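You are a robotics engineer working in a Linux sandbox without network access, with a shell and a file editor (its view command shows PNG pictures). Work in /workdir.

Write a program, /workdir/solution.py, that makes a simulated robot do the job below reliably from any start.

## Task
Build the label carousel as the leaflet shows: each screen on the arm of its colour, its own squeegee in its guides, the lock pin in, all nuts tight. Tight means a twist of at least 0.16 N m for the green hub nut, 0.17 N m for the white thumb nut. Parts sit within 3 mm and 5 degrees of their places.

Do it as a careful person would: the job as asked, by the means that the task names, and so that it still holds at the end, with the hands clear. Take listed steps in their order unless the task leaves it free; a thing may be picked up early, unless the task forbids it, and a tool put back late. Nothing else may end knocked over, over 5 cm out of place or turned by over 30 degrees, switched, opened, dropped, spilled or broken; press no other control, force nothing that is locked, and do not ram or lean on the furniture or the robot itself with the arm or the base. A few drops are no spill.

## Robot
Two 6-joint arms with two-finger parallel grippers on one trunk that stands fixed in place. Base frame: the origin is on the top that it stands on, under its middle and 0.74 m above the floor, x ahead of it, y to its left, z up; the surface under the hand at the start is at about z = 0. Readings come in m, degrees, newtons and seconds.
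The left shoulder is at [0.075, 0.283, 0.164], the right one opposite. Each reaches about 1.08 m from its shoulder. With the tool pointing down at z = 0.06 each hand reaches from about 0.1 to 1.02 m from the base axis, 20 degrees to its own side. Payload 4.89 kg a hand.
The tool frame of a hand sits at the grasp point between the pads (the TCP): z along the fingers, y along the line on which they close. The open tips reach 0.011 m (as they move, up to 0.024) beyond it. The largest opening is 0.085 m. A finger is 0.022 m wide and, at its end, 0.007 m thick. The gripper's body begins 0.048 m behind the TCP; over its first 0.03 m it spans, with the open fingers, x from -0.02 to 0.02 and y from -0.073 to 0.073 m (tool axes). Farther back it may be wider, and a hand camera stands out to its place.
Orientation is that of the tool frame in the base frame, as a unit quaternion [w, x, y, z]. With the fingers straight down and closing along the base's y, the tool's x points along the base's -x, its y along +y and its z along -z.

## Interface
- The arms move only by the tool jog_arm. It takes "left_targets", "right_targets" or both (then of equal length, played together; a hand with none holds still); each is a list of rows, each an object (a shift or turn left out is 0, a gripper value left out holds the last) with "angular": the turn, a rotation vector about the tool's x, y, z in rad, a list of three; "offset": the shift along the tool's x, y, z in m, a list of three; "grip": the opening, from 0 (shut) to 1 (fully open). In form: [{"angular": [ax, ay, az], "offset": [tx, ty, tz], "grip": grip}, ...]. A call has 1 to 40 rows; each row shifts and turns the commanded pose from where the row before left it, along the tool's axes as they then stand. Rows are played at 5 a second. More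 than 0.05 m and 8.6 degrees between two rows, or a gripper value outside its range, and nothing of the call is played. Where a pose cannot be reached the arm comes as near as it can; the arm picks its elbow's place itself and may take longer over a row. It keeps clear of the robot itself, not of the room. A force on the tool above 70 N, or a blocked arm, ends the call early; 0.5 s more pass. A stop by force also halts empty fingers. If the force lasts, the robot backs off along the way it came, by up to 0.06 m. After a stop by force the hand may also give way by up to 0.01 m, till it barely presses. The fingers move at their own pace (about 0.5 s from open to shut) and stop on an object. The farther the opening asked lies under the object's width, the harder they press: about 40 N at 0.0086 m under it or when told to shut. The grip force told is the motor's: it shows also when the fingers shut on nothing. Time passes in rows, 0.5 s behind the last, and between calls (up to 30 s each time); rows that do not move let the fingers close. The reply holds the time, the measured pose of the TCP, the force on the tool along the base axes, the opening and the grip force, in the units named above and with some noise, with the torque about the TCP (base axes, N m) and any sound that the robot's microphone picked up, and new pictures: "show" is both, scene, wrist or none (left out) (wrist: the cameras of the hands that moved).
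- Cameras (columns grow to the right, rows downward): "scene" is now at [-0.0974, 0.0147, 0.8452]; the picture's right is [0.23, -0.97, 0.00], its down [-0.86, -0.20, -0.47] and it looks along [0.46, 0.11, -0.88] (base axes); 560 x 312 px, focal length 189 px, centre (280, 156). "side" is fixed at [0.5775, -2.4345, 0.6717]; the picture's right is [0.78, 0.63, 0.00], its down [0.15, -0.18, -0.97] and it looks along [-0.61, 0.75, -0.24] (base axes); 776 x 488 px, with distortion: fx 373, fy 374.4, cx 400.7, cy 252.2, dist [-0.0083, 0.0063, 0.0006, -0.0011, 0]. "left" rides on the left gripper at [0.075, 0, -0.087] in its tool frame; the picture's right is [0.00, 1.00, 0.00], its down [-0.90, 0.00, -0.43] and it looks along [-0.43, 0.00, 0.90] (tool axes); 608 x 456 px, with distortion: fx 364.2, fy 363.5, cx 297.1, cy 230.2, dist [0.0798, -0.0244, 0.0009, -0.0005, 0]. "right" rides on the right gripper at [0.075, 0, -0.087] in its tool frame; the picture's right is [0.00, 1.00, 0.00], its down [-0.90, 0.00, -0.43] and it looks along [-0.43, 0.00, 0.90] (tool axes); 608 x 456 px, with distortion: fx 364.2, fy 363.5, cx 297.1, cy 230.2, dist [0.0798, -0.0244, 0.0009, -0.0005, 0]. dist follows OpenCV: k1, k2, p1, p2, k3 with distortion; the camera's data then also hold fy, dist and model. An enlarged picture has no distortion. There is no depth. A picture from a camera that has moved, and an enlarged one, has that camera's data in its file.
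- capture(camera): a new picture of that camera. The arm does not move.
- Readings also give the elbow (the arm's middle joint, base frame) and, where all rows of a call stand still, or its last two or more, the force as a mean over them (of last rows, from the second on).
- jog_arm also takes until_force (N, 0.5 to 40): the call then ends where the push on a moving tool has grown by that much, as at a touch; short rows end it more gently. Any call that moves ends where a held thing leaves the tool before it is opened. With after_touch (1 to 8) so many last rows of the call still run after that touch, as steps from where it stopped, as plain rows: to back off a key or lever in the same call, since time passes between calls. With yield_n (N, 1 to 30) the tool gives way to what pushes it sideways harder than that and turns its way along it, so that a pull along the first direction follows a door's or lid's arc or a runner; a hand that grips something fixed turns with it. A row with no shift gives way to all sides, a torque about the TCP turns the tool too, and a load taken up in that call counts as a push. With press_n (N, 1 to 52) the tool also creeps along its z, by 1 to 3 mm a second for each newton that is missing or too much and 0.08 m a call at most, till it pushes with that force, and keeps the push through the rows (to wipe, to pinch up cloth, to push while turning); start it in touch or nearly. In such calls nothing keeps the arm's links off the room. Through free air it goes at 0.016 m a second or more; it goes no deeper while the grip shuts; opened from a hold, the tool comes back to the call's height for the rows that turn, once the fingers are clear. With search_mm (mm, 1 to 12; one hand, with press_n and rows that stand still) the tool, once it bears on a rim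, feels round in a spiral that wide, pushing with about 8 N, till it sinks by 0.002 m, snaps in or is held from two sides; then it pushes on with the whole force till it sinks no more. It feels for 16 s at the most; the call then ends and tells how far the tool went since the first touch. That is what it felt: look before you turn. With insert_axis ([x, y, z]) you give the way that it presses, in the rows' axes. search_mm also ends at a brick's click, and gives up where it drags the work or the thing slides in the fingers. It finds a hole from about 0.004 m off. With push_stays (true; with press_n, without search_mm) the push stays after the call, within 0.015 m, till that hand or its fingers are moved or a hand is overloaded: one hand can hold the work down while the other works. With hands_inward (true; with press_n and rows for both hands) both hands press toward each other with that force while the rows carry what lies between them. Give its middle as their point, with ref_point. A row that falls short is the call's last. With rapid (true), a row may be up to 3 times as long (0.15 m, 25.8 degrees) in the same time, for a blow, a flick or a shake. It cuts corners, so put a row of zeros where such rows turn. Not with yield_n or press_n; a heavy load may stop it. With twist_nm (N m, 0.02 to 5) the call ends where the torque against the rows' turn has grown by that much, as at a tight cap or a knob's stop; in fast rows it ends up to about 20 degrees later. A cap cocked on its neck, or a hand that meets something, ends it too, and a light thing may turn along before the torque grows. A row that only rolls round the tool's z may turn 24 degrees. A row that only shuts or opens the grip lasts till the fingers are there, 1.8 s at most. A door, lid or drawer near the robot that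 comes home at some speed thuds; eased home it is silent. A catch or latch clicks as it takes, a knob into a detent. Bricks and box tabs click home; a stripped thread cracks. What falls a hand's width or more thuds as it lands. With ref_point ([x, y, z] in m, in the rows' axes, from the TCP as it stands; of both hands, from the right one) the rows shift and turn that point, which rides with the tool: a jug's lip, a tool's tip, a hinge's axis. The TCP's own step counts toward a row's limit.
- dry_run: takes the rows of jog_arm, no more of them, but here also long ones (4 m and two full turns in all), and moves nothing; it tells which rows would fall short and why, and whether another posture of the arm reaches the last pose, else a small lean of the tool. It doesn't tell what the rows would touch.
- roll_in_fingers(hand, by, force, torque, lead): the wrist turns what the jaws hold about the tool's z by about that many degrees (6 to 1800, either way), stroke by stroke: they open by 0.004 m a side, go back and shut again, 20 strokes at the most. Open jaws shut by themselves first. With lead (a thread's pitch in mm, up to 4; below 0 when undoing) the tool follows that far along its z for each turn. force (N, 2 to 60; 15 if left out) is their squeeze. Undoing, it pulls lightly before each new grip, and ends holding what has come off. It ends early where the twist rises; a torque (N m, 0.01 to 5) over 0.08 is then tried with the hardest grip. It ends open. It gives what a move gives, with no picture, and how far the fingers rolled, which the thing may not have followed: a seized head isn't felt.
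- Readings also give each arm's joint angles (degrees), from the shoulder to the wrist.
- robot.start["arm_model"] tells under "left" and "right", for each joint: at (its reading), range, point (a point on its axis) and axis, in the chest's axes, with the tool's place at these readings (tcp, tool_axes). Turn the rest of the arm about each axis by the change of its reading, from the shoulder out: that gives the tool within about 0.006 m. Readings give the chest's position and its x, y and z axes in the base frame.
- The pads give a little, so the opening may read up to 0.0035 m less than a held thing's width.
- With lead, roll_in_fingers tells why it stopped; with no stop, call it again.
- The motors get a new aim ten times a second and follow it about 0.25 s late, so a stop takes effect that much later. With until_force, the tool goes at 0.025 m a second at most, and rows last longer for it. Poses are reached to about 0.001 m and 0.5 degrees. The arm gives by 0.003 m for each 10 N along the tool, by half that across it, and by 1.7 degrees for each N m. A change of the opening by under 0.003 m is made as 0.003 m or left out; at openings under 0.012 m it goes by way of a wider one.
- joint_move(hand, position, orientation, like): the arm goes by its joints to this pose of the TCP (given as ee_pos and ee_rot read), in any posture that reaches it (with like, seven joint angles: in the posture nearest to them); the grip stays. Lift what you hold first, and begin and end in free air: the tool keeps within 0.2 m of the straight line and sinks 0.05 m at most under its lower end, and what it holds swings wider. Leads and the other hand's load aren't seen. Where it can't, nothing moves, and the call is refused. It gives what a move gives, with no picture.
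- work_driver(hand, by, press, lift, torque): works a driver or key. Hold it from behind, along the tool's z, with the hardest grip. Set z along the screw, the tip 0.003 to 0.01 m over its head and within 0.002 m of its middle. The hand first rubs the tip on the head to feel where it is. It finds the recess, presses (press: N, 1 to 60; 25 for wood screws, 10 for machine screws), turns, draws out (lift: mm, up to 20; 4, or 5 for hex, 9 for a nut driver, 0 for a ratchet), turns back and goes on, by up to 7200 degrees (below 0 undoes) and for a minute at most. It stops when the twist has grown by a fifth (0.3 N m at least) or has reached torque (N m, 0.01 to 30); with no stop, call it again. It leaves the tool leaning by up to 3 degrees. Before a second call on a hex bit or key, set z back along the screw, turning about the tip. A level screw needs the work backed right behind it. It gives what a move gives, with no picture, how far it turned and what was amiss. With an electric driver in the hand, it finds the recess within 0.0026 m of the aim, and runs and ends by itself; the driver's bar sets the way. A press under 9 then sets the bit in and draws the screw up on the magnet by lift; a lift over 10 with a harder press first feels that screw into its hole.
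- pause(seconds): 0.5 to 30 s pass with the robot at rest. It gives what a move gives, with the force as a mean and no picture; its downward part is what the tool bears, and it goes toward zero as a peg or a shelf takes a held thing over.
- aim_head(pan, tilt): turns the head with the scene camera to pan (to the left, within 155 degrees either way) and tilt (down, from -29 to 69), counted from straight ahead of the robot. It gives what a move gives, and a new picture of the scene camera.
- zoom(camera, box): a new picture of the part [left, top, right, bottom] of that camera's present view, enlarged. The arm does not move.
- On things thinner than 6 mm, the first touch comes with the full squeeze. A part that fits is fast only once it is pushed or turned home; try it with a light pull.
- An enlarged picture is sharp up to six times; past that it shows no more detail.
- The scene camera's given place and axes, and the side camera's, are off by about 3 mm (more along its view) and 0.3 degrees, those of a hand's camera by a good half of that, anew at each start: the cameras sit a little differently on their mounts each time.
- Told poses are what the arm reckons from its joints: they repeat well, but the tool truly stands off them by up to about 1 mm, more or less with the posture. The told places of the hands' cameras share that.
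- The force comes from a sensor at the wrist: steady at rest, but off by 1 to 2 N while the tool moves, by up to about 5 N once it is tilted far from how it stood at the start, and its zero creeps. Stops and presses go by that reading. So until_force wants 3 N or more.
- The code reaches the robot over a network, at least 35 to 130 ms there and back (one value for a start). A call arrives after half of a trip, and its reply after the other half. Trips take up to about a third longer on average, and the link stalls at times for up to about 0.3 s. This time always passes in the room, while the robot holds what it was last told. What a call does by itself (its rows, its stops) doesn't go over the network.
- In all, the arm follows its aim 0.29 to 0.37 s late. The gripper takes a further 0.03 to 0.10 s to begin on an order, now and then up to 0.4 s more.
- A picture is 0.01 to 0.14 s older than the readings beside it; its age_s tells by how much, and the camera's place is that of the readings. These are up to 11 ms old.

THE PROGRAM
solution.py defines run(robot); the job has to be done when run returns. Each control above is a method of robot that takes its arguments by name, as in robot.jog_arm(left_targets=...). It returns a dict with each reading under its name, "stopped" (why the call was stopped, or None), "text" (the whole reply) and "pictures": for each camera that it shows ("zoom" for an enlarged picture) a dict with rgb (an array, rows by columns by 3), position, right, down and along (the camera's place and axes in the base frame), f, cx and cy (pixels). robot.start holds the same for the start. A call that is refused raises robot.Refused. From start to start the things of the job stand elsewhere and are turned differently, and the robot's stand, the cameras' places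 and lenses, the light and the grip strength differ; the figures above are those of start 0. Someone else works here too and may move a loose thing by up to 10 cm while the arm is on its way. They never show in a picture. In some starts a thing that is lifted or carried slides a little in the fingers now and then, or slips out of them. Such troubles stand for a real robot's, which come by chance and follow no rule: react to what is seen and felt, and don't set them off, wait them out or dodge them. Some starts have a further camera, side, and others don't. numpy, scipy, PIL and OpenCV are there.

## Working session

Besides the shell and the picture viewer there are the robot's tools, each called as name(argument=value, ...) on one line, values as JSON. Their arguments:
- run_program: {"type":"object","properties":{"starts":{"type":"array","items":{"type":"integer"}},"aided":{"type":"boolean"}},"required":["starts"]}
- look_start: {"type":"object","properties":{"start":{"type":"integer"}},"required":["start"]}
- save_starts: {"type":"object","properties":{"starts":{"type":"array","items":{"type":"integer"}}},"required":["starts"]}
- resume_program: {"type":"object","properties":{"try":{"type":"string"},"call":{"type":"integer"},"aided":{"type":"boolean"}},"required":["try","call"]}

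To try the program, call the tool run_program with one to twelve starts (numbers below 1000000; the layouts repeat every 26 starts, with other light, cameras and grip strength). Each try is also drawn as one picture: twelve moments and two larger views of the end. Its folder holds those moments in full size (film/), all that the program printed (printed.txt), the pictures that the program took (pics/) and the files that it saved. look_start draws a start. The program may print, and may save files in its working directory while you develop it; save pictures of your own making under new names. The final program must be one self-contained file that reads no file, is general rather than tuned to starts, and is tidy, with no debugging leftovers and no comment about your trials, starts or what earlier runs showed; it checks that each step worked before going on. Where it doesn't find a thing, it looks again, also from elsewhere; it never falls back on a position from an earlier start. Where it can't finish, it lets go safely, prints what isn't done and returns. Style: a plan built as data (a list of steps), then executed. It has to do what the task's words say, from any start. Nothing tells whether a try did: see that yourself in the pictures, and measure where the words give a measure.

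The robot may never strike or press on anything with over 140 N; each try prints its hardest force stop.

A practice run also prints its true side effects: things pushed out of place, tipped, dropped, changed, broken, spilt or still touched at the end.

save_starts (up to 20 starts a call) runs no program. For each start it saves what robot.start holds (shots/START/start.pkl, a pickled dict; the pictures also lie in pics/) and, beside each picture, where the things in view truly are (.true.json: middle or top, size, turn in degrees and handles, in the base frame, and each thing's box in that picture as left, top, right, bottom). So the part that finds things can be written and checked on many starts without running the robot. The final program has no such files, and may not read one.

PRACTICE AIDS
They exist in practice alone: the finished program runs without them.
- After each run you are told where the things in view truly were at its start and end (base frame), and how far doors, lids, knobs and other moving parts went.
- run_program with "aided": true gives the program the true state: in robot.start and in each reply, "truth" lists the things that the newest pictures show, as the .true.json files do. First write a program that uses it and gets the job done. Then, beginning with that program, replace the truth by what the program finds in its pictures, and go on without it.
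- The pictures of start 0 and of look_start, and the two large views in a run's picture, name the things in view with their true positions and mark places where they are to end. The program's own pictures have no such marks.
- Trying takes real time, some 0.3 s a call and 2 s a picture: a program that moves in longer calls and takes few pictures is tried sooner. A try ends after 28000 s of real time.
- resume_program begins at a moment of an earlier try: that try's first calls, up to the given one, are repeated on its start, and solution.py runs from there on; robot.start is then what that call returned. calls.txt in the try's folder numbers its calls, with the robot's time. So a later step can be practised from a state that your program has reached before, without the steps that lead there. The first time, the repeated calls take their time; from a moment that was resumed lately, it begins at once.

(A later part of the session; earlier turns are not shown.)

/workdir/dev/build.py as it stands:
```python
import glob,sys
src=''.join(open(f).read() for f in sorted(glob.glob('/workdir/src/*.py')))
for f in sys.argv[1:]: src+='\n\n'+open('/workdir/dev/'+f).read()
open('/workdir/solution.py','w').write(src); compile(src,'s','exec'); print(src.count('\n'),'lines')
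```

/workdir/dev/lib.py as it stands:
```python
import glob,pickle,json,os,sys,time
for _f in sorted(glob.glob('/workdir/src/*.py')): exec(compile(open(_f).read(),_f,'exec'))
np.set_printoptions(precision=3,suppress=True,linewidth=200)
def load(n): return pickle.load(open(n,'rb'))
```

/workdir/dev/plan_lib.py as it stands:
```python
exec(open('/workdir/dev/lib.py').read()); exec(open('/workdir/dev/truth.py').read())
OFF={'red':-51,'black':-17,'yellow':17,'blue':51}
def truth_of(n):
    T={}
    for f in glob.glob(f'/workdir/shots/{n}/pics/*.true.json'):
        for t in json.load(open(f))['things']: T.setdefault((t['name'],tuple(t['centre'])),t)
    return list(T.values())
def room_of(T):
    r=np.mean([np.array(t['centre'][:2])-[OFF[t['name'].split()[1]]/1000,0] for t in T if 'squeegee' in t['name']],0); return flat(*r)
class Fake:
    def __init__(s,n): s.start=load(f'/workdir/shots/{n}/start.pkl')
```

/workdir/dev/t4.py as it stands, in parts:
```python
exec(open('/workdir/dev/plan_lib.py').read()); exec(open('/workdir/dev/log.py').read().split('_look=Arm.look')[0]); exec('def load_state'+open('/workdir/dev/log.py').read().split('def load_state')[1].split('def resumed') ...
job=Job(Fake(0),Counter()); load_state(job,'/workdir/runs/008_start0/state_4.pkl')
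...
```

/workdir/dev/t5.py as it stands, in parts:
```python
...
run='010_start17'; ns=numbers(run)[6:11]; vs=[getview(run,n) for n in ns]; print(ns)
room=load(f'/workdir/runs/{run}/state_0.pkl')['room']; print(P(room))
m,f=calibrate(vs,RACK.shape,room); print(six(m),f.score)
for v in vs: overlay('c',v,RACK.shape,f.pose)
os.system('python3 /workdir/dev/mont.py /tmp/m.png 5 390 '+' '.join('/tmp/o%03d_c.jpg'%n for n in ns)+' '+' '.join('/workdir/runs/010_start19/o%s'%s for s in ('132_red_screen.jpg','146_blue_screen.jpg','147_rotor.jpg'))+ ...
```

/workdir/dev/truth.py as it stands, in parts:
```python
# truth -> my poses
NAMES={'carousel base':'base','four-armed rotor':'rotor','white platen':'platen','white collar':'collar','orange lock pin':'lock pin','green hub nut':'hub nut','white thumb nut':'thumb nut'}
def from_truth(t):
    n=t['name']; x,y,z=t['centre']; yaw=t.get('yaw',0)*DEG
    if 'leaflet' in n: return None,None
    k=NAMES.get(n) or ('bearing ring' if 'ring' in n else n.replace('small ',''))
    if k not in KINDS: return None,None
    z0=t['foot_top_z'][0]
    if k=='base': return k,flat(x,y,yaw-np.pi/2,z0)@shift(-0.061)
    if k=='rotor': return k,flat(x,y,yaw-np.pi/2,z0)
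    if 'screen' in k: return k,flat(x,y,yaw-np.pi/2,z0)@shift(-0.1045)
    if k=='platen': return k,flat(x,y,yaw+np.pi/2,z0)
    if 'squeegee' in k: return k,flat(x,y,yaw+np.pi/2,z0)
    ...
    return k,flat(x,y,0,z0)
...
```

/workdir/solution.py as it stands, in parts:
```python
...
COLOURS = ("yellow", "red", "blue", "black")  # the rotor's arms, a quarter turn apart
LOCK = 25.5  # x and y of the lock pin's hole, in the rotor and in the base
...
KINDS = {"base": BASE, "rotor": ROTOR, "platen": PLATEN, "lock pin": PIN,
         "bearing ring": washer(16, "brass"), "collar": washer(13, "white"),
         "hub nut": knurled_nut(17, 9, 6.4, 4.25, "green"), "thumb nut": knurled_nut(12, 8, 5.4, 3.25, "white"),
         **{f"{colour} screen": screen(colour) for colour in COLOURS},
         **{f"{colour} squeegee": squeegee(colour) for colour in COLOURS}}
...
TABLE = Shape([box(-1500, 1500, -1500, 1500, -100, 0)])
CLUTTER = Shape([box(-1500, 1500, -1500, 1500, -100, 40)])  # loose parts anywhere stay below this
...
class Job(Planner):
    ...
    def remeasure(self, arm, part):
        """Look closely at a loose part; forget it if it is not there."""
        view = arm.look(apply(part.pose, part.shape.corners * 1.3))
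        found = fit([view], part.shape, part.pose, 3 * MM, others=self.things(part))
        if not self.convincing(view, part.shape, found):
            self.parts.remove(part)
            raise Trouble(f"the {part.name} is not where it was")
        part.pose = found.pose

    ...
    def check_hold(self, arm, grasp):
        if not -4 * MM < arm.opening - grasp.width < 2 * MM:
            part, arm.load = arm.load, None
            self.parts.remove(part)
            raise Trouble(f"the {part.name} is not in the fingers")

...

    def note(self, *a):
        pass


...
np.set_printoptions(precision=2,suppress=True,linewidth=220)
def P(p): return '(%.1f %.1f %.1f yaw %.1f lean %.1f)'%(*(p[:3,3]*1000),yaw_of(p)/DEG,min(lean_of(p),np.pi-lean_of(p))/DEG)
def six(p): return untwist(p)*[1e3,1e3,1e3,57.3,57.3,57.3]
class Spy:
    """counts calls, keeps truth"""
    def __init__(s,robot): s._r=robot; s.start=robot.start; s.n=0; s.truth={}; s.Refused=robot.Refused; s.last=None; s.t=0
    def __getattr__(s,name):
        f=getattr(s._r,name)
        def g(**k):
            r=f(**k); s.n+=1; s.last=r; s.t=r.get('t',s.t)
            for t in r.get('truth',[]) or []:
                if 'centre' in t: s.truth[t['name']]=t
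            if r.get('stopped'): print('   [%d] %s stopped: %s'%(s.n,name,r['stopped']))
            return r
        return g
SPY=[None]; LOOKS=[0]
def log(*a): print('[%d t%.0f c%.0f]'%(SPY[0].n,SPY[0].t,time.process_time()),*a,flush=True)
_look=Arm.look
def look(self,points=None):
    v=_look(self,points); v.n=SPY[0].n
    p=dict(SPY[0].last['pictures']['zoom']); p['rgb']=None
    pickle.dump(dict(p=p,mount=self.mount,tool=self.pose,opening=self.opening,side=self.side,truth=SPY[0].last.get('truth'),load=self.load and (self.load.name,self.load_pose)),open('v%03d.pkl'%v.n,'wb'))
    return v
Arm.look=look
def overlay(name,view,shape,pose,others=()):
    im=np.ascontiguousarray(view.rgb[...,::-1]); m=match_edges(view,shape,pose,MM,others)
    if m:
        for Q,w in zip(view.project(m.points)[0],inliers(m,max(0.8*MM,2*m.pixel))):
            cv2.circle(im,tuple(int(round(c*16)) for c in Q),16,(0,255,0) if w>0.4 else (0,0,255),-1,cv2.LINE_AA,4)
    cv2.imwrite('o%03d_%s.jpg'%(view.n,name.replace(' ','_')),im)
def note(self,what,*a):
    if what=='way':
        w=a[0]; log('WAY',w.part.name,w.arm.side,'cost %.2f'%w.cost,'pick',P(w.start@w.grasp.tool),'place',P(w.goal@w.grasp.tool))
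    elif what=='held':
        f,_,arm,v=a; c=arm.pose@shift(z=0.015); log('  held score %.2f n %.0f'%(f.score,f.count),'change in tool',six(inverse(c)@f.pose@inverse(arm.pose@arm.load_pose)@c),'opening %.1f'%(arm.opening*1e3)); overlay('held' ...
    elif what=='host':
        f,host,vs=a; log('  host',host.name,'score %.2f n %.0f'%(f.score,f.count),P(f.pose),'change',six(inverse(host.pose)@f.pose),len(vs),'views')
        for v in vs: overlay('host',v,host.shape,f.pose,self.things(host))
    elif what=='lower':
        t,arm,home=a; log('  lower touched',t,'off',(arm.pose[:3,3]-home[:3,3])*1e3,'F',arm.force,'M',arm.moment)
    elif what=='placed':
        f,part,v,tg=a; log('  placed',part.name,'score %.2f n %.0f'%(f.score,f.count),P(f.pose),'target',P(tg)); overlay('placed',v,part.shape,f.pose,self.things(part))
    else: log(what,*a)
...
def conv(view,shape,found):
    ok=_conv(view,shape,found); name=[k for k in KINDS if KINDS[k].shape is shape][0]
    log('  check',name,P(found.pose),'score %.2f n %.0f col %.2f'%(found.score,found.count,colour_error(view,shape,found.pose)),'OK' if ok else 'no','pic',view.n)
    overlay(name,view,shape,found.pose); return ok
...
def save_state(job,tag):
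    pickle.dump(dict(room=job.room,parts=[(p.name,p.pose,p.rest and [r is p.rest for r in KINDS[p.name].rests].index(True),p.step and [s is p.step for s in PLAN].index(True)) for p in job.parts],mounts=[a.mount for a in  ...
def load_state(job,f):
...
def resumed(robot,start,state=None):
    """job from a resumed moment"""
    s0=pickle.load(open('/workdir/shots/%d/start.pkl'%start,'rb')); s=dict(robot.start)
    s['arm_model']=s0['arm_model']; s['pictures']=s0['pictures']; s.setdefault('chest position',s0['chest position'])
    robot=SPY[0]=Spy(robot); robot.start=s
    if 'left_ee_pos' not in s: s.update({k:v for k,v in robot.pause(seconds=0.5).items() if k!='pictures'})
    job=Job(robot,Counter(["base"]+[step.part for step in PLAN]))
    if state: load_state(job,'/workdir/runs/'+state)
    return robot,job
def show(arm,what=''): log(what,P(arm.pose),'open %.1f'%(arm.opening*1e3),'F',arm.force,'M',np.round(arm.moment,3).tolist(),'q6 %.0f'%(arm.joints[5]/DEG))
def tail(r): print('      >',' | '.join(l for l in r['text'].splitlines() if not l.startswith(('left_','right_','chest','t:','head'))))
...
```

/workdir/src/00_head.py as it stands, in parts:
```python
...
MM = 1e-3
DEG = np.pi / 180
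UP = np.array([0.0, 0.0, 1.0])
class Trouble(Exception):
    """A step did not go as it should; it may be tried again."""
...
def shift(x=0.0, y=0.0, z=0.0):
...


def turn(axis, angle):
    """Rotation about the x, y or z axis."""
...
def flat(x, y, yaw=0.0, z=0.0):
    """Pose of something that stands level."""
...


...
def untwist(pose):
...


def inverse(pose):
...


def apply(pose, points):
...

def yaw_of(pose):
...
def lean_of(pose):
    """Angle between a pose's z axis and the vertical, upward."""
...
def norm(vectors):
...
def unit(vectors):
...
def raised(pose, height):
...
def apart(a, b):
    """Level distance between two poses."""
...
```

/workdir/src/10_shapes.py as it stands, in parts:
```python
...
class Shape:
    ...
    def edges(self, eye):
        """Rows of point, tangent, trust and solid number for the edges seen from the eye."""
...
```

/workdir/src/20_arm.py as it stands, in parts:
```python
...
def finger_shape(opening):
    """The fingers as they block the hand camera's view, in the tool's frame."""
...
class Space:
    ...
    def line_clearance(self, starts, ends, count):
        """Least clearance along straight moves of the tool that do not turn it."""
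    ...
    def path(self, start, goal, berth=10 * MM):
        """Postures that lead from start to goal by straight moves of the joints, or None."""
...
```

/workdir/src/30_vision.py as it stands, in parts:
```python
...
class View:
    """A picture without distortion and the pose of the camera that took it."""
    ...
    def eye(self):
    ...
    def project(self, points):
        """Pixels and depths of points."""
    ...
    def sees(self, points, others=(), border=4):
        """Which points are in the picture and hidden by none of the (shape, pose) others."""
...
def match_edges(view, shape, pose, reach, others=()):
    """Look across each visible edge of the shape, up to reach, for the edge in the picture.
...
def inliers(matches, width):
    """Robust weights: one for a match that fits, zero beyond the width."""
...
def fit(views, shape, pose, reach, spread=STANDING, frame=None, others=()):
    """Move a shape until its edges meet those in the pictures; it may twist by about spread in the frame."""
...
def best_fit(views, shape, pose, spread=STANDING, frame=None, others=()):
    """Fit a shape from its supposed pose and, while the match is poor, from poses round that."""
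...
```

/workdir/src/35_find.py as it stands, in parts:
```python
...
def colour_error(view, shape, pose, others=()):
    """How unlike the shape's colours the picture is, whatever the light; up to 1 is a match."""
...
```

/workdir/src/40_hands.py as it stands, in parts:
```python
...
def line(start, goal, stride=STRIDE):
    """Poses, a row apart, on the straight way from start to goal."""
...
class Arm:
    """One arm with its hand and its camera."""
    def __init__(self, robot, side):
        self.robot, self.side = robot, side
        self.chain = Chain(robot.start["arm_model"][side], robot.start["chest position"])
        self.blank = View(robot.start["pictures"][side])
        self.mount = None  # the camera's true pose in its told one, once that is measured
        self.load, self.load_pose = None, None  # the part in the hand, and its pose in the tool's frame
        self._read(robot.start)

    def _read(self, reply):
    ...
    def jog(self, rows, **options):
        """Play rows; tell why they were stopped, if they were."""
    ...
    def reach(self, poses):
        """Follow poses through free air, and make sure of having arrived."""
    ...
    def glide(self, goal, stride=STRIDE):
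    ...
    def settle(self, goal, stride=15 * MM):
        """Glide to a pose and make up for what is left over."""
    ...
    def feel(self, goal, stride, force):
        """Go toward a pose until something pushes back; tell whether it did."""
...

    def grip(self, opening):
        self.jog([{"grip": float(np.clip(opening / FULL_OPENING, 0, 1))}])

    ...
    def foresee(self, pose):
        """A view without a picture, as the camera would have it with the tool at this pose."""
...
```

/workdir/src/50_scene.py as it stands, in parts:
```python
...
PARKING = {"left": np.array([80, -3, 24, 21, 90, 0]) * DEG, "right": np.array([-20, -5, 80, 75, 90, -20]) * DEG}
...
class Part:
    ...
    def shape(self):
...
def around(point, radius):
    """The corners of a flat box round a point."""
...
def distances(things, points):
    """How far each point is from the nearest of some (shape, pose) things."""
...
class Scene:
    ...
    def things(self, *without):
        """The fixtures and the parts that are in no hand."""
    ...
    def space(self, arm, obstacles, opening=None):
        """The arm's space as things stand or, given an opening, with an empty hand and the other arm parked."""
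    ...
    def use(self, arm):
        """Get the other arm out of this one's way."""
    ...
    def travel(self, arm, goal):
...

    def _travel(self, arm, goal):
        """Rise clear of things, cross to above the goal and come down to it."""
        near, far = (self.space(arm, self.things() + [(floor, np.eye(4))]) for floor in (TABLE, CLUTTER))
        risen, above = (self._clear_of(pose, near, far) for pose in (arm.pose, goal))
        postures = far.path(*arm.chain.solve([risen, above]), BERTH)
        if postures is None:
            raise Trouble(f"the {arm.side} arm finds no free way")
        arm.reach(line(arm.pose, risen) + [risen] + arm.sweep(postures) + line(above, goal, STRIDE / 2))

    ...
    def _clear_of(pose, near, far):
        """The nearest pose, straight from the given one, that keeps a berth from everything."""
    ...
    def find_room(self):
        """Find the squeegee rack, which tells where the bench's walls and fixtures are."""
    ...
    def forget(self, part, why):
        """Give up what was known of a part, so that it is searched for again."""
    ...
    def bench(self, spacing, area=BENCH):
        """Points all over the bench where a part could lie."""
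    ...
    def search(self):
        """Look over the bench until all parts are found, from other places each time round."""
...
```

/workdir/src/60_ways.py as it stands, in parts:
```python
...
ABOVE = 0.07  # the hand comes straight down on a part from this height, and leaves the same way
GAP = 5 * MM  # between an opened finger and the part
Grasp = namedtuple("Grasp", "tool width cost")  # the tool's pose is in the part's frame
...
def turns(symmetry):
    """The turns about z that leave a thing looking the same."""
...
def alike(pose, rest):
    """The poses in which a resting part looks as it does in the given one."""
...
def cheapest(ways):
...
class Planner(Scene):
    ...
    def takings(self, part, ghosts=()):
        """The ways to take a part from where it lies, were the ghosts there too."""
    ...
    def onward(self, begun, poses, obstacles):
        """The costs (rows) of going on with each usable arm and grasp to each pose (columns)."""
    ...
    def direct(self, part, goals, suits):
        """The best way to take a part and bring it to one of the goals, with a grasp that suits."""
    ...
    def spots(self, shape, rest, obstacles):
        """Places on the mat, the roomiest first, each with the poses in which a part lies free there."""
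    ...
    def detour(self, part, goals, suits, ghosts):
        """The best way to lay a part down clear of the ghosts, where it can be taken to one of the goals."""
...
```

```bash
cd /workdir && python3 - <<'E'
def sub(f,a,b,c=1):
    s=open(f).read(); assert a in s,(f,a); open(f,'w').write(s.replace(a,b,c))
sub('src/50_scene.py','''    def _travel(self, arm, goal):''','''    def spread(self, arm, opening):
        """Open or shut an empty hand, after getting it to where there is room for that."""
        self.use(arm)
        if opening > arm.opening + 3 * MM:
            near = self.space(arm, self.things() + [(TABLE, np.eye(4))])
            arm.glide(self._clear_of(arm.pose, near, self.space(arm, self.things() + [(CLUTTER, np.eye(4))], opening)))
        arm.grip(opening)

    def _travel(self, arm, goal):''')
E
cat > src/65_carry.py <<'E'
# ---------------------------------------------------------------- taking parts up and laying them down

# How far a part may be from where it is thought to be, along and about x, y and z.
IN_HAND = np.array([2 * MM, 0.3 * MM, 1 * MM, 0.4 * DEG, 2 * DEG, 1 * DEG])
SLID = np.array([6 * MM, 0.5 * MM, 6 * MM, 1 * DEG, 10 * DEG, 5 * DEG])


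def any_grasp(grasp):
    return True


class Carrier(Planner):
    """Moves parts about the bench."""

    def outlook(self, arm, pose, part, focus):
        """A pose near the given one from which the camera sees much of a part, most of all round the focus."""
        back = -unit(pose[:3, 0] * [1, 1, 0])
        poses = [shift(*along * back + across * pose[:3, 1] + up * UP) @ pose for along, across, up in (
            (0, 0, 0), (0.04, 0, 0.01), (0.08, 0, 0.02), (0.12, 0, 0.03), (0.04, 0.07, 0.02), (0.04, -0.07, 0.02),
            (-0.04, 0, 0.03), (0, 0.11, 0.03), (0, -0.11, 0.03))]
        free = self.space(arm, self.things()).line_clearance([pose] * len(poses), poses, 6) > 0
        merits = []
        for other in poses:
            view = arm.foresee(other)
            rows = part.shape.edges(apply(inverse(part.pose), view.eye))
            points = apply(part.pose, rows[:, :3])
            near = rows[:, 6] / (1 + (norm(points - focus) / 0.04) ** 2)
            merits.append(near @ view.sees(points, self.things(part)) / (1 + norm(other[:3, 3] - pose[:3, 3]) / 0.25))
        return poses[int(np.argmax(np.where(free, merits, -1)))]

    def remeasure(self, arm, part):
        """Look closely at a loose part; tell how far it is from where it was thought to be."""
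        view, others, before = arm.look(part.outline), self.things(part), part.outline
        found = best_fit([view], part.shape, part.pose, others=others)
        if not convincing(view, part.shape, found, others):
            self.forget(part, "is not where it was")
        part.pose = found.pose
        return norm(part.outline - before).max()

    def take(self, way, lift=ABOVE):
        arm, part, grasp = way.arm, way.part, way.grasp
        part.pose = way.start
        self.spread(arm, grasp.width + 2 * GAP)
        above = raised(part.pose @ grasp.tool, ABOVE)
        self.travel(arm, self.outlook(arm, above, part, apply(part.pose @ grasp.tool, 15 * MM * UP)))
        if self.remeasure(arm, part) > 8 * MM:
            raise Trouble(f"the {part.name} has moved")
        tool = part.pose @ grasp.tool
        arm.reach(line(arm.pose, above) + line(above, raised(tool, 30 * MM)))
        if arm.feel(tool, 5 * MM, 6):
            arm.glide(raised(tool, ABOVE))
            self.parts = [other for other in self.parts if other is part or other.step
                          or other.name == "base" or norm(other.middle - part.middle) > 0.2 or other.pose[2, 3] > 3 * MM]
            self.forget(part, "is not free to be taken")
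        arm.settle(tool)
        arm.grip(grasp.width - 10 * MM)
        arm.load, arm.load_pose, arm.width = part, inverse(arm.pose) @ part.pose, grasp.width
        self.check_hold(arm)
        arm.glide(raised(arm.pose, lift), 15 * MM)
        self.check_hold(arm)

    def check_hold(self, arm):
        """Make sure that the fingers stand as wide as the load is."""
        if not -4 * MM < arm.opening - arm.width < 2 * MM:
            part, arm.load = arm.load, None
            if arm.opening > arm.width:
                arm.grip(arm.opening + 2 * GAP)
            self.forget(part, "is not in the fingers")

    def measure_load(self, arm, view):
        """Correct where the load is thought to be in the hand."""
        part, pads = arm.load, arm.pose @ shift(z=15 * MM)
        found = fit([view], part.shape, arm.pose @ arm.load_pose, 2.5 * MM, IN_HAND, pads)
        if found.score < 0.85:
            slid = best_fit([view], part.shape, arm.pose @ arm.load_pose, SLID, pads)
            found = slid if slid.score > found.score + 0.04 else found
        self.note("held", found, arm, view)
        if found.score < 0.5:
            raise Trouble(f"the {part.name} has slid too far in the fingers")
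        arm.load_pose = inverse(arm.pose) @ found.pose
        view.blockers.append((part.shape, found.pose))

    def let_go(self, arm):
        arm.load.pose = arm.pose @ arm.load_pose
        arm.load = None
        arm.grip(arm.width + 2 * GAP)
        arm.glide(raised(arm.pose, ABOVE), 20 * MM)

    def lay_down(self, arm, goal):
        """Set the load on the bench."""
        part, tool = arm.load, goal @ inverse(arm.load_pose)
        self.travel(arm, raised(tool, 30 * MM))
        part.pose = goal
        self.check_hold(arm)
        arm.feel(raised(tool, -3 * MM), 3 * MM, 5)
        self.let_go(arm)
        part.pose = goal
        self.remeasure(arm, part)

    def set_aside(self, part, goals, suits, ghosts):
        """Move a part to where it can be taken to its goal, and stays clear of the ghosts."""
        way = self.detour(part, goals, suits, ghosts)
        if way is None:
            self.forget(part, "cannot be reached")
        self.note("way", way)
        self.take(way)
        self.lay_down(way.arm, way.goal)

    def empty_hands(self, ghosts):
        """Lay down whatever is held, on a free spot."""
        for arm in self.arms:
            if arm.load:
                self.check_hold(arm)
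                part, held = arm.load, [(0, arm, Grasp(inverse(arm.load_pose), arm.width, 0), None)]
                for poses in self.spots(part.shape, part.rest, self.things() + ghosts):
                    spun = [same for pose in poses for same in alike(pose, part.rest)]
                    costs = self.onward(held, spun, self.things() + ghosts)[0]
                    if np.isfinite(costs.min()):
                        self.lay_down(arm, spun[costs.argmin()])
                        break
                else:
                    raise Trouble(f"there is no place to lay the {part.name} down")


E
cat > src/70_job.py <<'E'
# ---------------------------------------------------------------- putting parts on the carousel

HOVER = 12 * MM  # a part waits this far above the first thing that it can touch
TRIES = 6
SEATED = np.array([3 * MM, 3 * MM, 0.5 * MM, 0.4 * DEG, 0.4 * DEG, 4 * DEG])
PLACED = np.array([3 * MM, 3 * MM, 4 * MM, 2 * DEG, 2 * DEG, 5 * DEG])


def level(pose):
    return flat(pose[0, 3], pose[1, 3], yaw_of(pose), pose[2, 3])


def upright_grasp(grasp):
    return grasp.tool[2, 2] < -0.999


class Job(Carrier):
    """The skills that the plan's steps name."""

    def __init__(self, robot, plan):
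        super().__init__(robot, Counter(step.part for step in plan if step.part))
        self.plan = [step for step in plan if step.host]

    def part(self, name):
        return next(part for part in self.parts if part.name == name)

    def target(self, step):
        """Where a step's part belongs, by what is known of the part that it goes on."""
        host = next((part for part in self.parts if part.name == step.host and part.step), self.part("base"))
        pose = level(host.pose) @ inverse(host.step.seat) @ step.seat
        return flat(pose[0, 3], pose[1, 3], yaw_of(pose), step.seat[2, 3])

    def goals(self, step):
        """The poses in which a step's part may be let go."""
        return [raised(self.target(step), step.short) @ spin for spin in turns(KINDS[step.part].symmetry)]

    def ghosts(self):
        """The parts that are still to be mounted, where they will be."""
        if not any(part.name == "base" and part.step for part in self.parts):
            return []
        done = [part.step for part in self.parts]
        return [(KINDS[step.part].shape, self.target(step)) for step in self.plan
                if not any(step is other for other in done)]

    def suits(self, step):
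        return upright_grasp if step.torque else any_grasp

    # ---- what all mounting has in common

    def make_room(self, step):
        """Move away the loose parts that could no longer be taken after a step."""
        ghost = [(KINDS[step.part].shape, self.target(step))]
        for part in [part for part in self.parts if not part.step and part.name != step.part]:
            if distances(ghost, part.middle) < 0.2 and not self.takings(part, ghost):
                later = [other for other in self.plan if other.part == part.name][-1]
                self.set_aside(part, self.goals(later), self.suits(later), self.ghosts())

    def fetch(self, step):
        """Take a step's part with a grasp that will also do for mounting it; tell the way."""
        self.search()
        self.make_room(step)
        goals, suits = self.goals(step), self.suits(step)
        for _ in range(2):
            loose = [part for part in self.parts if part.name == step.part and not part.step]
            way = cheapest(filter(None, (self.direct(part, goals, suits) for part in loose)))
            if way:
                self.note("way", way)
                self.take(way)
                return way
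            self.set_aside(loose[0], goals, suits, self.ghosts())
        raise Trouble(f"the {step.part} cannot be brought to its place")

    def move_carousel(self, motion):
        for part in self.parts:
            if part.step:
                part.pose = motion @ part.pose

    def line_up(self, way, step):
        """Hover over the seat, measure the host and the load, and tell the tool's pose when the part is home."""
        arm, part, host = way.arm, way.part, self.part(step.host)
        spin = inverse(raised(self.target(step), step.short)) @ way.goal
        hover = raised(self.target(step) @ spin @ inverse(arm.load_pose), step.entry + HOVER)
        seat = apply(way.goal, part.shape.middle * [0.4, 1, 0])
        outlook, views = self.outlook(arm, hover, host, seat), []
        self.travel(arm, outlook)
        self.check_hold(arm)
        if apart(outlook, hover) > MM:
            views.append(arm.look(around(seat, 0.06)))
            views[0].blockers.append((part.shape, arm.pose @ arm.load_pose))
            arm.glide(hover)
            self.check_hold(arm)
        views.append(arm.look(np.vstack([around(seat, 0.03), apply(arm.pose @ arm.load_pose, part.shape.corners)])))
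        self.measure_load(arm, views[-1])
        found = best_fit(views, host.shape, host.pose, SEATED, shift(*seat), self.things(host))
        self.note("host", found, host, views)
        if found.score < 0.5:
            raise Trouble(f"the {host.name} is not where it was")
        self.move_carousel(level(found.pose) @ inverse(raised(level(host.pose), found.pose[2, 3] - host.pose[2, 3])))
        host.pose = found.pose
        return self.target(step) @ spin @ inverse(arm.load_pose)

    def lower(self, arm, home, stop):
        """Lower the load until it is so far above home; where it catches, let it find its way."""
        for coaxing in ({"yield_n": 2}, {"yield_n": 2}, {"yield_n": 2}, {"search_mm": 3}, None):
            arm.feel(raised(arm.pose, home[2, 3] - arm.pose[2, 3] + (stop or -2 * MM)), 2 * MM, 5)
            self.note("lower", arm, home)
            self.check_hold(arm)
            if arm.pose[2, 3] - home[2, 3] < stop + 1.8 * MM:
                return
            if coaxing:
                arm.press(8, 3, **coaxing)
        arm.glide(raised(arm.pose, ABOVE), 10 * MM)
        raise Trouble(f"the {arm.load.name} does not go down")

    def confirm(self, arm, part, step):
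        """Look at a part that has been let go, and count it as mounted if it is in its place."""
        target, others = self.target(step), self.things(part)
        pose = raised(part.pose, target[2, 3] - part.pose[2, 3])
        view = arm.look(part.outline)
        found = best_fit([view], part.shape, pose, PLACED, others=others)
        self.note("placed", found, part, view, target)
        part.pose, part.step = found.pose, step

    # ---- the skills

    def get_ready(self, step):
        """Find the way about the room, and check both cameras."""
        if self.room is None:
            self.find_room()
        for arm in self.arms:
            if arm.mount is None:
                self.calibrate(arm)

    def site(self, step):
        self.search()
        self.part("base").step = step

    def slide_on(self, step):
        way = self.fetch(step)
        home = self.line_up(way, step)
        way.arm.settle(raised(home, step.entry + 3 * MM))
        self.lower(way.arm, home, step.short)
        self.let_go(way.arm)
        self.confirm(way.arm, way.part, step)

    def lock(self, step):
        """Put the pin through the rotor, draw the rotor round by it until it is over the tube, and sink it."""
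        way = self.fetch(step)
        arm, rotor, base = way.arm, self.part("rotor"), self.part("base")
        home = self.line_up(way, step)
        arm.settle(raised(home, step.entry + 3 * MM))
        self.lower(arm, home, 13 * MM)
        swing = level(rotor.pose) @ turn("z", yaw_of(base.pose) - yaw_of(rotor.pose)) @ inverse(level(rotor.pose))
        arm.glide(shift(*(swing @ home - home)[:3, 3]) @ arm.pose, MM)
        rotor.pose = swing @ rotor.pose
        self.lower(arm, home, step.short)
        self.let_go(arm)
        self.confirm(arm, way.part, step)

    def screw_on(self, step):
        way = self.fetch(step)
        home = self.line_up(way, step)
        way.arm.settle(raised(home, step.entry + 3 * MM))
        self.note("home", home)
        raise SystemError

    def attempt(self, step):
        """Carry out a step, beginning anew with empty hands where it goes wrong."""
        for _ in range(TRIES):
            try:
                self.empty_hands(self.ghosts())
                step.skill(self, step)
                return True
            except Trouble as trouble:
                print(f"{step.skill.__name__} {step.part or ''}: {trouble}")
        return False

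    def note(self, *a):
        pass


E
cat > src/90_plan.py <<'E'
# ---------------------------------------------------------------- the plan

# The skill, the part, the part that it goes on, its seat in the base's frame, how far above the seat
# it first meets something, how far above the seat it is let go, and the twist that a nut is given.
Step = namedtuple("Step", "skill part host seat entry short torque", defaults=(None, None, np.eye(4), 0.0, 0.0, 0.0))


def on_arm(colour, x, z):
    return turn("z", COLOURS.index(colour) * np.pi / 2) @ shift(x * MM, 0, z * MM)


PLAN = [
    Step(Job.get_ready),
    Step(Job.site, "base"),
    Step(Job.slide_on, "bearing ring", "base", shift(z=46 * MM), 48.5 * MM),
    Step(Job.slide_on, "platen", "base", shift(128 * MM, 0, 46 * MM), 10 * MM),
    Step(Job.slide_on, "rotor", "base", shift(z=54 * MM), 40.5 * MM),
    Step(Job.slide_on, "collar", "rotor", shift(z=74 * MM), 20.5 * MM),
    Step(Job.lock, "lock pin", "rotor", shift(LOCK * MM, LOCK * MM, 62 * MM), 20 * MM, 6 * MM),
    Step(Job.screw_on, "hub nut", "rotor", shift(z=82 * MM), 12.5 * MM, torque=0.23),
    *(Step(Job.slide_on, f"{colour} screen", "rotor", on_arm(colour, 0, 62), 26 * MM) for colour in COLOURS),
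    *(Step(Job.screw_on, "thumb nut", f"{colour} screen", on_arm(colour, 60, 78), 10 * MM, torque=0.24)
      for colour in COLOURS),
    *(Step(Job.slide_on, f"{colour} squeegee", f"{colour} screen", on_arm(colour, 160.5, 63), 27 * MM, 2 * MM)
      for colour in COLOURS),
]


def run(robot):
    job = Job(robot, PLAN)
    for step in PLAN:
        job.attempt(step)
E
python3 - <<'E'
def sub(f,a,b,c=1):
    s=open(f).read(); assert a in s,(f,a); open(f,'w').write(s.replace(a,b,c))
sub('/workdir/src/40_hands.py','''        self.load, self.load_pose = None, None  # the part in the hand, and its pose in the tool's frame
''','''        self.load, self.load_pose = None, None  # the part in the hand, and its pose in the tool's frame
        self.width = None  # of the load, between the pads
''')
sub('/workdir/src/40_hands.py','''    def grip(self, opening):''','''    def press(self, force, rows, **options):
        """Push straight down for so many rows."""
        self.jog([{}] * rows, press_n=force, insert_axis=(-UP @ self.pose[:3, :3]).tolist(), **options)

    def grip(self, opening):''')
E
cat > dev/log.py <<'E'
import pickle,time,traceback,builtins
np.set_printoptions(precision=2,suppress=True,linewidth=220)
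def P(p): return '(%.1f %.1f %.1f yaw %.1f lean %.1f)'%(*(p[:3,3]*1000),yaw_of(p)/DEG,min(lean_of(p),np.pi-lean_of(p))/DEG)
def six(p): return untwist(p)*[1e3,1e3,1e3,57.3,57.3,57.3]
class Spy:
    """counts calls, keeps truth"""
    def __init__(s,robot): s._r=robot; s.start=robot.start; s.n=0; s.truth={}; s.Refused=robot.Refused; s.last=None; s.t=0
    def __getattr__(s,name):
        f=getattr(s._r,name)
        def g(**k):
            r=f(**k); s.n+=1; s.last=r; s.t=r.get('t',s.t)
            for t in r.get('truth',[]) or []:
                if 'centre' in t: s.truth[t['name']]=t
            if name!='zoom':
                x=' | '.join(l for l in r['text'].splitlines() if not l.startswith(('left_','right_','chest','t:','head','Played','played')))
                if r.get('stopped') and 'as much as was asked' in r['stopped']: x='touch'
                if x: log('     >',name,{a:b for a,b in k.items() if 'targets' not in a and 'axis' not in a},x[:400])
            return r
        return g
SPY=[None]; LOOKS=[0]
def log(*a):
    with open('log.txt','a') as f: builtins.print('[%d t%.0f c%.0f]'%(SPY[0].n,SPY[0].t,time.process_time()),*a,file=f)
def print(*a): builtins.print('[%d]'%SPY[0].n,*a); log('PRINT',*a)
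_look=Arm.look
def look(self,points=None):
    v=_look(self,points); v.n=SPY[0].n
    p=dict(SPY[0].last['pictures']['zoom']); p['rgb']=cv2.imencode('.jpg',p['rgb'][...,::-1],[1,97,cv2.IMWRITE_JPEG_SAMPLING_FACTOR,cv2.IMWRITE_JPEG_SAMPLING_FACTOR_444])[1]
    pickle.dump(dict(p=p,mount=self.mount,tool=self.pose,opening=self.opening,side=self.side,truth=SPY[0].last.get('truth'),load=self.load and (self.load.name,self.load_pose)),open('v%03d.pkl'%v.n,'wb'))
    return v
Arm.look=look
def overlay(name,view,shape,pose,others=()):
    im=np.ascontiguousarray(view.rgb[...,::-1]); m=match_edges(view,shape,pose,MM,others)
    if m:
        for Q,w in zip(view.project(m.points)[0],inliers(m,max(0.8*MM,2*m.pixel))):
            cv2.circle(im,tuple(int(round(c*16)) for c in Q),16,(0,255,0) if w>0.4 else (0,0,255),-1,cv2.LINE_AA,4)
    cv2.imwrite('o%03d_%s.jpg'%(view.n,name.replace(' ','_')),im)
def note(self,what,*a):
    if what=='way':
        w=a[0]; log('WAY',w.part.name,w.arm.side,'cost %.2f'%w.cost,'pick',P(w.start@w.grasp.tool),'place',P(w.goal@w.grasp.tool))
    elif what=='held':
        f,arm,v=a; c=arm.pose@shift(z=0.015); log('  held score %.2f n %.0f'%(f.score,f.count),'change in tool',six(inverse(c)@f.pose@inverse(arm.pose@arm.load_pose)@c),'opening %.1f'%(arm.opening*1e3)); overlay('held',v,arm.load.shape,f.pose)
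    elif what=='host':
        f,host,vs=a; log('  host',host.name,'score %.2f n %.0f'%(f.score,f.count),P(f.pose),'change',six(inverse(host.pose)@f.pose),len(vs),'views')
        for v in vs: overlay('host',v,host.shape,f.pose,self.things(host))
    elif what=='lower':
        arm,home=a; log('  lower off',(arm.pose[:3,3]-home[:3,3])*1e3,'F',arm.force,'M',arm.moment,'open %.1f'%(arm.opening*1e3))
    elif what=='placed':
        f,part,v,tg=a; log('  placed',part.name,'score %.2f n %.0f'%(f.score,f.count),P(f.pose),'target',P(tg)); overlay('placed',v,part.shape,f.pose,self.things(part))
    elif what=='home': pickle.dump((a[0],[(x.load and self.parts.index(x.load),x.load_pose,x.width) for x in self.arms]),open('home.pkl','wb')); save_state(self,'home')
    else: log(what,*a)
Job.note=note
_conv=convincing
def convincing(view,shape,found,others=()):
    ok=_conv(view,shape,found,others); name=[k for k in KINDS if KINDS[k].shape is shape][0]
    log('  check',name,P(found.pose),'score %.2f n %.0f col %.2f'%(found.score,found.count,colour_error(view,shape,found.pose,others)),'OK' if ok else 'no')
    overlay(name,view,shape,found.pose,others); return ok
_cal=calibrate
def calibrate(views,shape,pose,g):
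    m,f=_cal(views,shape,pose,g); log('mount',six(m),'rack',P(f.pose),'score %.2f'%f.score,len(views)); return m,f
def save_state(job,tag):
    pickle.dump(dict(room=job.room,parts=[(p.name,p.pose,p.rest and [r is p.rest for r in KINDS[p.name].rests].index(True),p.step and [s is p.step for s in PLAN].index(True)) for p in job.parts],mounts=[a.mount for a in job.arms]),open('state_%s.pkl'%tag,'wb')); log('STATE',tag)
def load_state(job,f):
    s=pickle.load(open(f,'rb')); job.room=s['room']
    job.parts=[Part(n,p,None if r is None else KINDS[n].rests[r],None if k is None else PLAN[k]) for n,p,r,k in s['parts']]
    for a,m in zip(job.arms,s['mounts']): a.mount=m
def resumed(robot,start,state=None,call=0):
    """job from a resumed moment"""
    s0=pickle.load(open('/workdir/shots/%d/start.pkl'%(start%26),'rb')); s=dict(robot.start)
    s['arm_model']=s0['arm_model']; s['pictures']=s0['pictures']; s.setdefault('chest position',s0['chest position'])
    robot=SPY[0]=Spy(robot); robot.start=s; robot.n=call
    if 'left_ee_pos' not in s: s.update({k:v for k,v in robot.pause(seconds=0.5).items() if k!='pictures'})
    job=Job(robot,PLAN)
    if state: load_state(job,'/workdir/runs/'+state)
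    return robot,job
def show(arm,what=''): log(what,P(arm.pose),'open %.1f'%(arm.opening*1e3),'F',arm.force,'M',np.round(arm.moment,3).tolist(),'q6 %.0f'%(arm.joints[5]/DEG))
def steps(job,first,last=99):
    try:
        for i,step in enumerate(PLAN):
            if first<=i<=last:
                save_state(job,i)
                if not job.attempt(step): print('FAILED',i,step.part); break
        save_state(job,'end')
    except Exception: print(traceback.format_exc())
E
cat > dev/r1.py <<'E'
def run(robot):
    robot=SPY[0]=Spy(robot)
    steps(Job(robot,PLAN),0)
E
cat > dev/replay.py <<'E'
exec(open('/workdir/dev/plan_lib.py').read())
_l=open('/workdir/dev/log.py').read()
exec(_l.split('class Spy')[0]); exec('def load_state'+_l.split('def load_state')[1].split('def resumed')[0]); exec('def overlay'+_l.split('def overlay')[1].split('def note')[0].replace("'o%03d","'/tmp/o%03d"))
def getview(run,n,mount=None):
    d=load(f'/workdir/runs/{run}/v{n:03d}.pkl'); p=dict(d['p']); p['rgb']=cv2.imdecode(p['rgb'],1)[...,::-1].copy()
    m=mount if mount is not None else d['mount'] if d['mount'] is not None else np.eye(4)
    v=View(p,m); v.blockers=[(finger_shape(d['opening']),d['tool'])]; v.n=n; v.d=d; return v
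def numbers(run): return sorted(int(os.path.basename(f)[1:-4]) for f in glob.glob(f'/workdir/runs/{run}/v[0-9]*.pkl'))
E
cat > dev/t6.py <<'E'
# offline dry planning over a saved survey state: simulates the whole plan without a robot
exec(open('/workdir/dev/replay.py').read())
def dry(job,first=2):
    out=[]
    def fake_aside(part,goals,suits,ghosts):
        w=job.detour(part,goals,suits,ghosts)
        if w is None: raise Trouble(part.name+' cannot be reached')
        out.append('aside:%s[%s %.1f]->(%d,%d)'%(part.name,w.arm.side[0],w.cost,*apply(w.goal,part.shape.middle)[:2]*1e3)); part.pose=w.goal
    job.set_aside=fake_aside; job.take=lambda w:None
    for step in PLAN[first:]:
        try: w=job.fetch(step)
        except Trouble as t: out.append('FAIL %s: %s'%(step.part,t)); break
        out.append('%s[%s %.1f]'%(''.join(x[:3] for x in step.part.split()),w.arm.side[0],w.cost)); w.part.pose=job.target(step); w.part.step=step
        for a in job.arms: a.joints=PARKING[a.side]+(0.3 if a is w.arm else 0)
    return out
if __name__=='__main__':
  for f in sys.argv[1:]:
    n=int(f.split('start')[1].split('/')[0]); job=Job(Fake(n%26),PLAN); load_state(job,'/workdir/runs/'+f); job.part('base').step=PLAN[1]; t=time.time()
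    print(n,' '.join(dry(job)),'%.0fs'%(time.time()-t),flush=True)
E
python3 dev/t6.py 008_start0/state_0.pkl 010_start{1,2,4,6,8,13,14,17,18,19}/state_0.pkl
```

```text
0 bearin[r 0.0] pla[r 0.0] rot[r 0.5] col[r 0.0] aside:lock pin[l 3.0]->(289,-19) locpin[r 1.6] hubnut[r 0.0] yelscr[r 0.1] redscr[r 0.7] bluscr[r 0.3] blascr[r 0.2] thunut[r 0.0] thunut[r 0.0] thunut[r 0.0] thunut[r 0.3] yelsqu[r 0.0] redsqu[r 0.0] blusqu[r 0.1] blasqu[l 0.5] 63s
1 bearin[l 0.1] pla[r 0.3] rot[r 0.2] col[r 0.2] locpin[r 2.0] hubnut[r 0.0] yelscr[r 0.1] aside:black screen[r 0.2]->(159,51) aside:thumb nut[l 0.0]->(479,50) redscr[r 0.2] bluscr[r 1.0] blascr[r 0.1] thunut[r 0.0] thunut[r 0.0] thunut[r 0.0] thunut[r 1.3] yelsqu[r 0.0] redsqu[r 0.1] blusqu[r 0.1] blasqu[r 0.1] 101s
2 FAIL bearing ring: lock pin cannot be reached 4s
4 bearin[r 0.0] pla[r 0.0] rot[r 0.5] col[r 0.0] locpin[r 2.2] hubnut[r 0.0] yelscr[r 0.1] redscr[r 0.2] aside:thumb nut[l 0.5]->(169,61) bluscr[r 0.2] blascr[r 0.2] thunut[r 0.0] thunut[r 0.0] thunut[r 0.0] thunut[r 0.1] yelsqu[r 0.0] redsqu[r 0.0] blusqu[r 0.1] blasqu[l 0.6] 65s
6 bearin[r 0.1] pla[r 0.4] rot[r 0.3] col[r 0.1] locpin[r 1.6] hubnut[r 0.0] yelscr[r 0.1] redscr[r 0.5] bluscr[r 0.2] aside:thumb nut[r 0.0]->(370,11) blascr[r 0.0] thunut[r 0.0] thunut[r 0.3] thunut[r 0.0] thunut[r 0.0] yelsqu[r 0.0] FAIL red squeegee: red squeegee cannot be reached 61s
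8 bearin[l 0.1] pla[l 0.3] rot[l 0.0] col[l 0.0] locpin[r 2.2] aside:hub nut[r 0.1]->(290,141) hubnut[l 0.3] yelscr[l 0.2] redscr[l 0.4] bluscr[l 0.1] blascr[l 0.7] thunut[l 0.1] thunut[l 0.5] aside:thumb nut[l 0.9]->(250,142) thunut[l 0.1] aside:thumb nut[r 0.1]->(250,142) thunut[l 0.1] yelsqu[r 0.4] redsqu[r 0.0] blusqu[l 0.3] blasqu[l 0.1] 45s
13 bearin[r 0.2] pla[r 0.1] rot[r 0.3] col[r 0.2] locpin[r 1.6] hubnut[r 0.0] yelscr[r 0.2] redscr[r 0.4] bluscr[r 0.5] aside:thumb nut[r 0.0]->(399,51) blascr[r 0.0] thunut[r 0.0] thunut[r 0.7] thunut[r 0.0] thunut[r 0.0] yelsqu[r 0.0] FAIL red squeegee: red squeegee cannot be reached 49s
14 bearin[r 0.0] pla[r 0.1] aside:lock pin[r 1.7]->(160,-109) rot[r 0.1] col[r 0.0] locpin[r 1.6] hubnut[r 0.4] yelscr[r 0.2] redscr[r 0.3] bluscr[r 0.1] blascr[r 0.3] thunut[r 0.0] thunut[r 0.0] thunut[r 0.0] thunut[r 0.3] yelsqu[r 0.0] redsqu[r 0.1] blusqu[r 0.1] blasqu[r 0.1] 52s
17 FAIL bearing ring: lock pin cannot be reached 2s
18 FAIL bearing ring: bearing ring cannot be reached 2s
19 bearin[l 0.4] FAIL platen: platen cannot be reached 6s
```

```bash
cd /workdir && python3 dev/build.py log.py r1.py
```

```text
1714 lines
```

run_program(starts=[0])

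```text
start 0: the program ran to its end; ended at 463 s after 207 calls; force stops 0; side effects: ca knob is still touched; picture: runs/011_start0/film.png
truly, at the start (base frame, m): carousel base middle [0.339, 0.26, 0.047], turned -90.0 degrees; white platen middle [0.379, 0.152, 0.006], turned -81.0 degrees; four-armed rotor middle [0.4, 0.498, 0.017], turned -90.0 degrees; white collar middle [0.621, -0.036, 0.004], turned 137.0 degrees; yellow screen middle [0.523, 0.124, 0.014], turned 3.0 degrees; small yellow squeegee middle [0.517, -0.019, 0.033], turned -90.0 degrees; red screen middle [0.27, 0.367, 0.014], turned 90.0 degrees; small red squeegee middle [0.449, -0.019, 0.033], turned -90.0 degrees; blue screen middle [0.528, 0.404, 0.014], turned 179.0 degrees; small blue squeegee middle [0.551, -0.019, 0.033], turned -90.0 degrees; black screen middle [0.275, 0.117, 0.014], turned 0.0 degrees; small black squeegee middle [0.483, -0.019, 0.033], turned -90.0 degrees; orange lock pin middle [0.556, 0.262, 0.007], turned 24.0 degrees; green hub nut middle [0.14, 0.128, 0.008], turned 28.0 degrees; white thumb nut middle [0.54, -0.114, 0.008], turned 53.0 degrees; carousel leaflet middle [0.692, 0.26, 0.133], turned -90.0 degrees
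truly, at the end (base frame, m): carousel base middle [0.339, 0.26, 0.047], turned -90.0 degrees; white platen middle [0.272, 0.26, 0.052], turned -90.0 degrees; four-armed rotor middle [0.4, 0.26, 0.071], turned -89.0 degrees; white collar middle [0.4, 0.26, 0.078], turned -160.0 degrees; yellow screen middle [0.523, 0.124, 0.014], turned 3.0 degrees; small yellow squeegee middle [0.517, -0.019, 0.033], turned -90.0 degrees; red screen middle [0.27, 0.367, 0.014], turned 90.0 degrees; small red squeegee middle [0.449, -0.019, 0.033], turned -90.0 degrees; blue screen middle [0.528, 0.404, 0.014], turned 179.0 degrees; small blue squeegee middle [0.551, -0.019, 0.033], turned -90.0 degrees; black screen middle [0.275, 0.117, 0.014], turned 0.0 degrees; small black squeegee middle [0.483, -0.019, 0.033], turned -90.0 degrees; orange lock pin middle [0.374, 0.234, 0.068], turned -130.0 degrees; green hub nut middle [0.4, 0.26, 0.105], turned 14.0 degrees; carousel leaflet middle [0.692, 0.26, 0.133], turned -90.0 degrees; exposure tube middle [0.415, -0.09, 0.02], turned -90.0 degrees
truly, parts that move: light switch rocker turns from -7 (shut) to 7 (open) degrees: 7 at the start, 7 to 7 on the way, 7 at the end
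[163] lock lock pin: the lock pin does not go down
[207] Traceback (most recent call last):
  File "solution.py", line 1707, in steps
    if not job.attempt(step): print('FAILED',i,step.part); break
           ~~~~~~~~~~~^^^^^^
  File "solution.py", line 1583, in attempt
    step.skill(self, step)
    ~~~~~~~~~~^^^^^^^^^^^^
  File "solution.py", line 1576, in screw_on
    raise SystemError
SystemError
```

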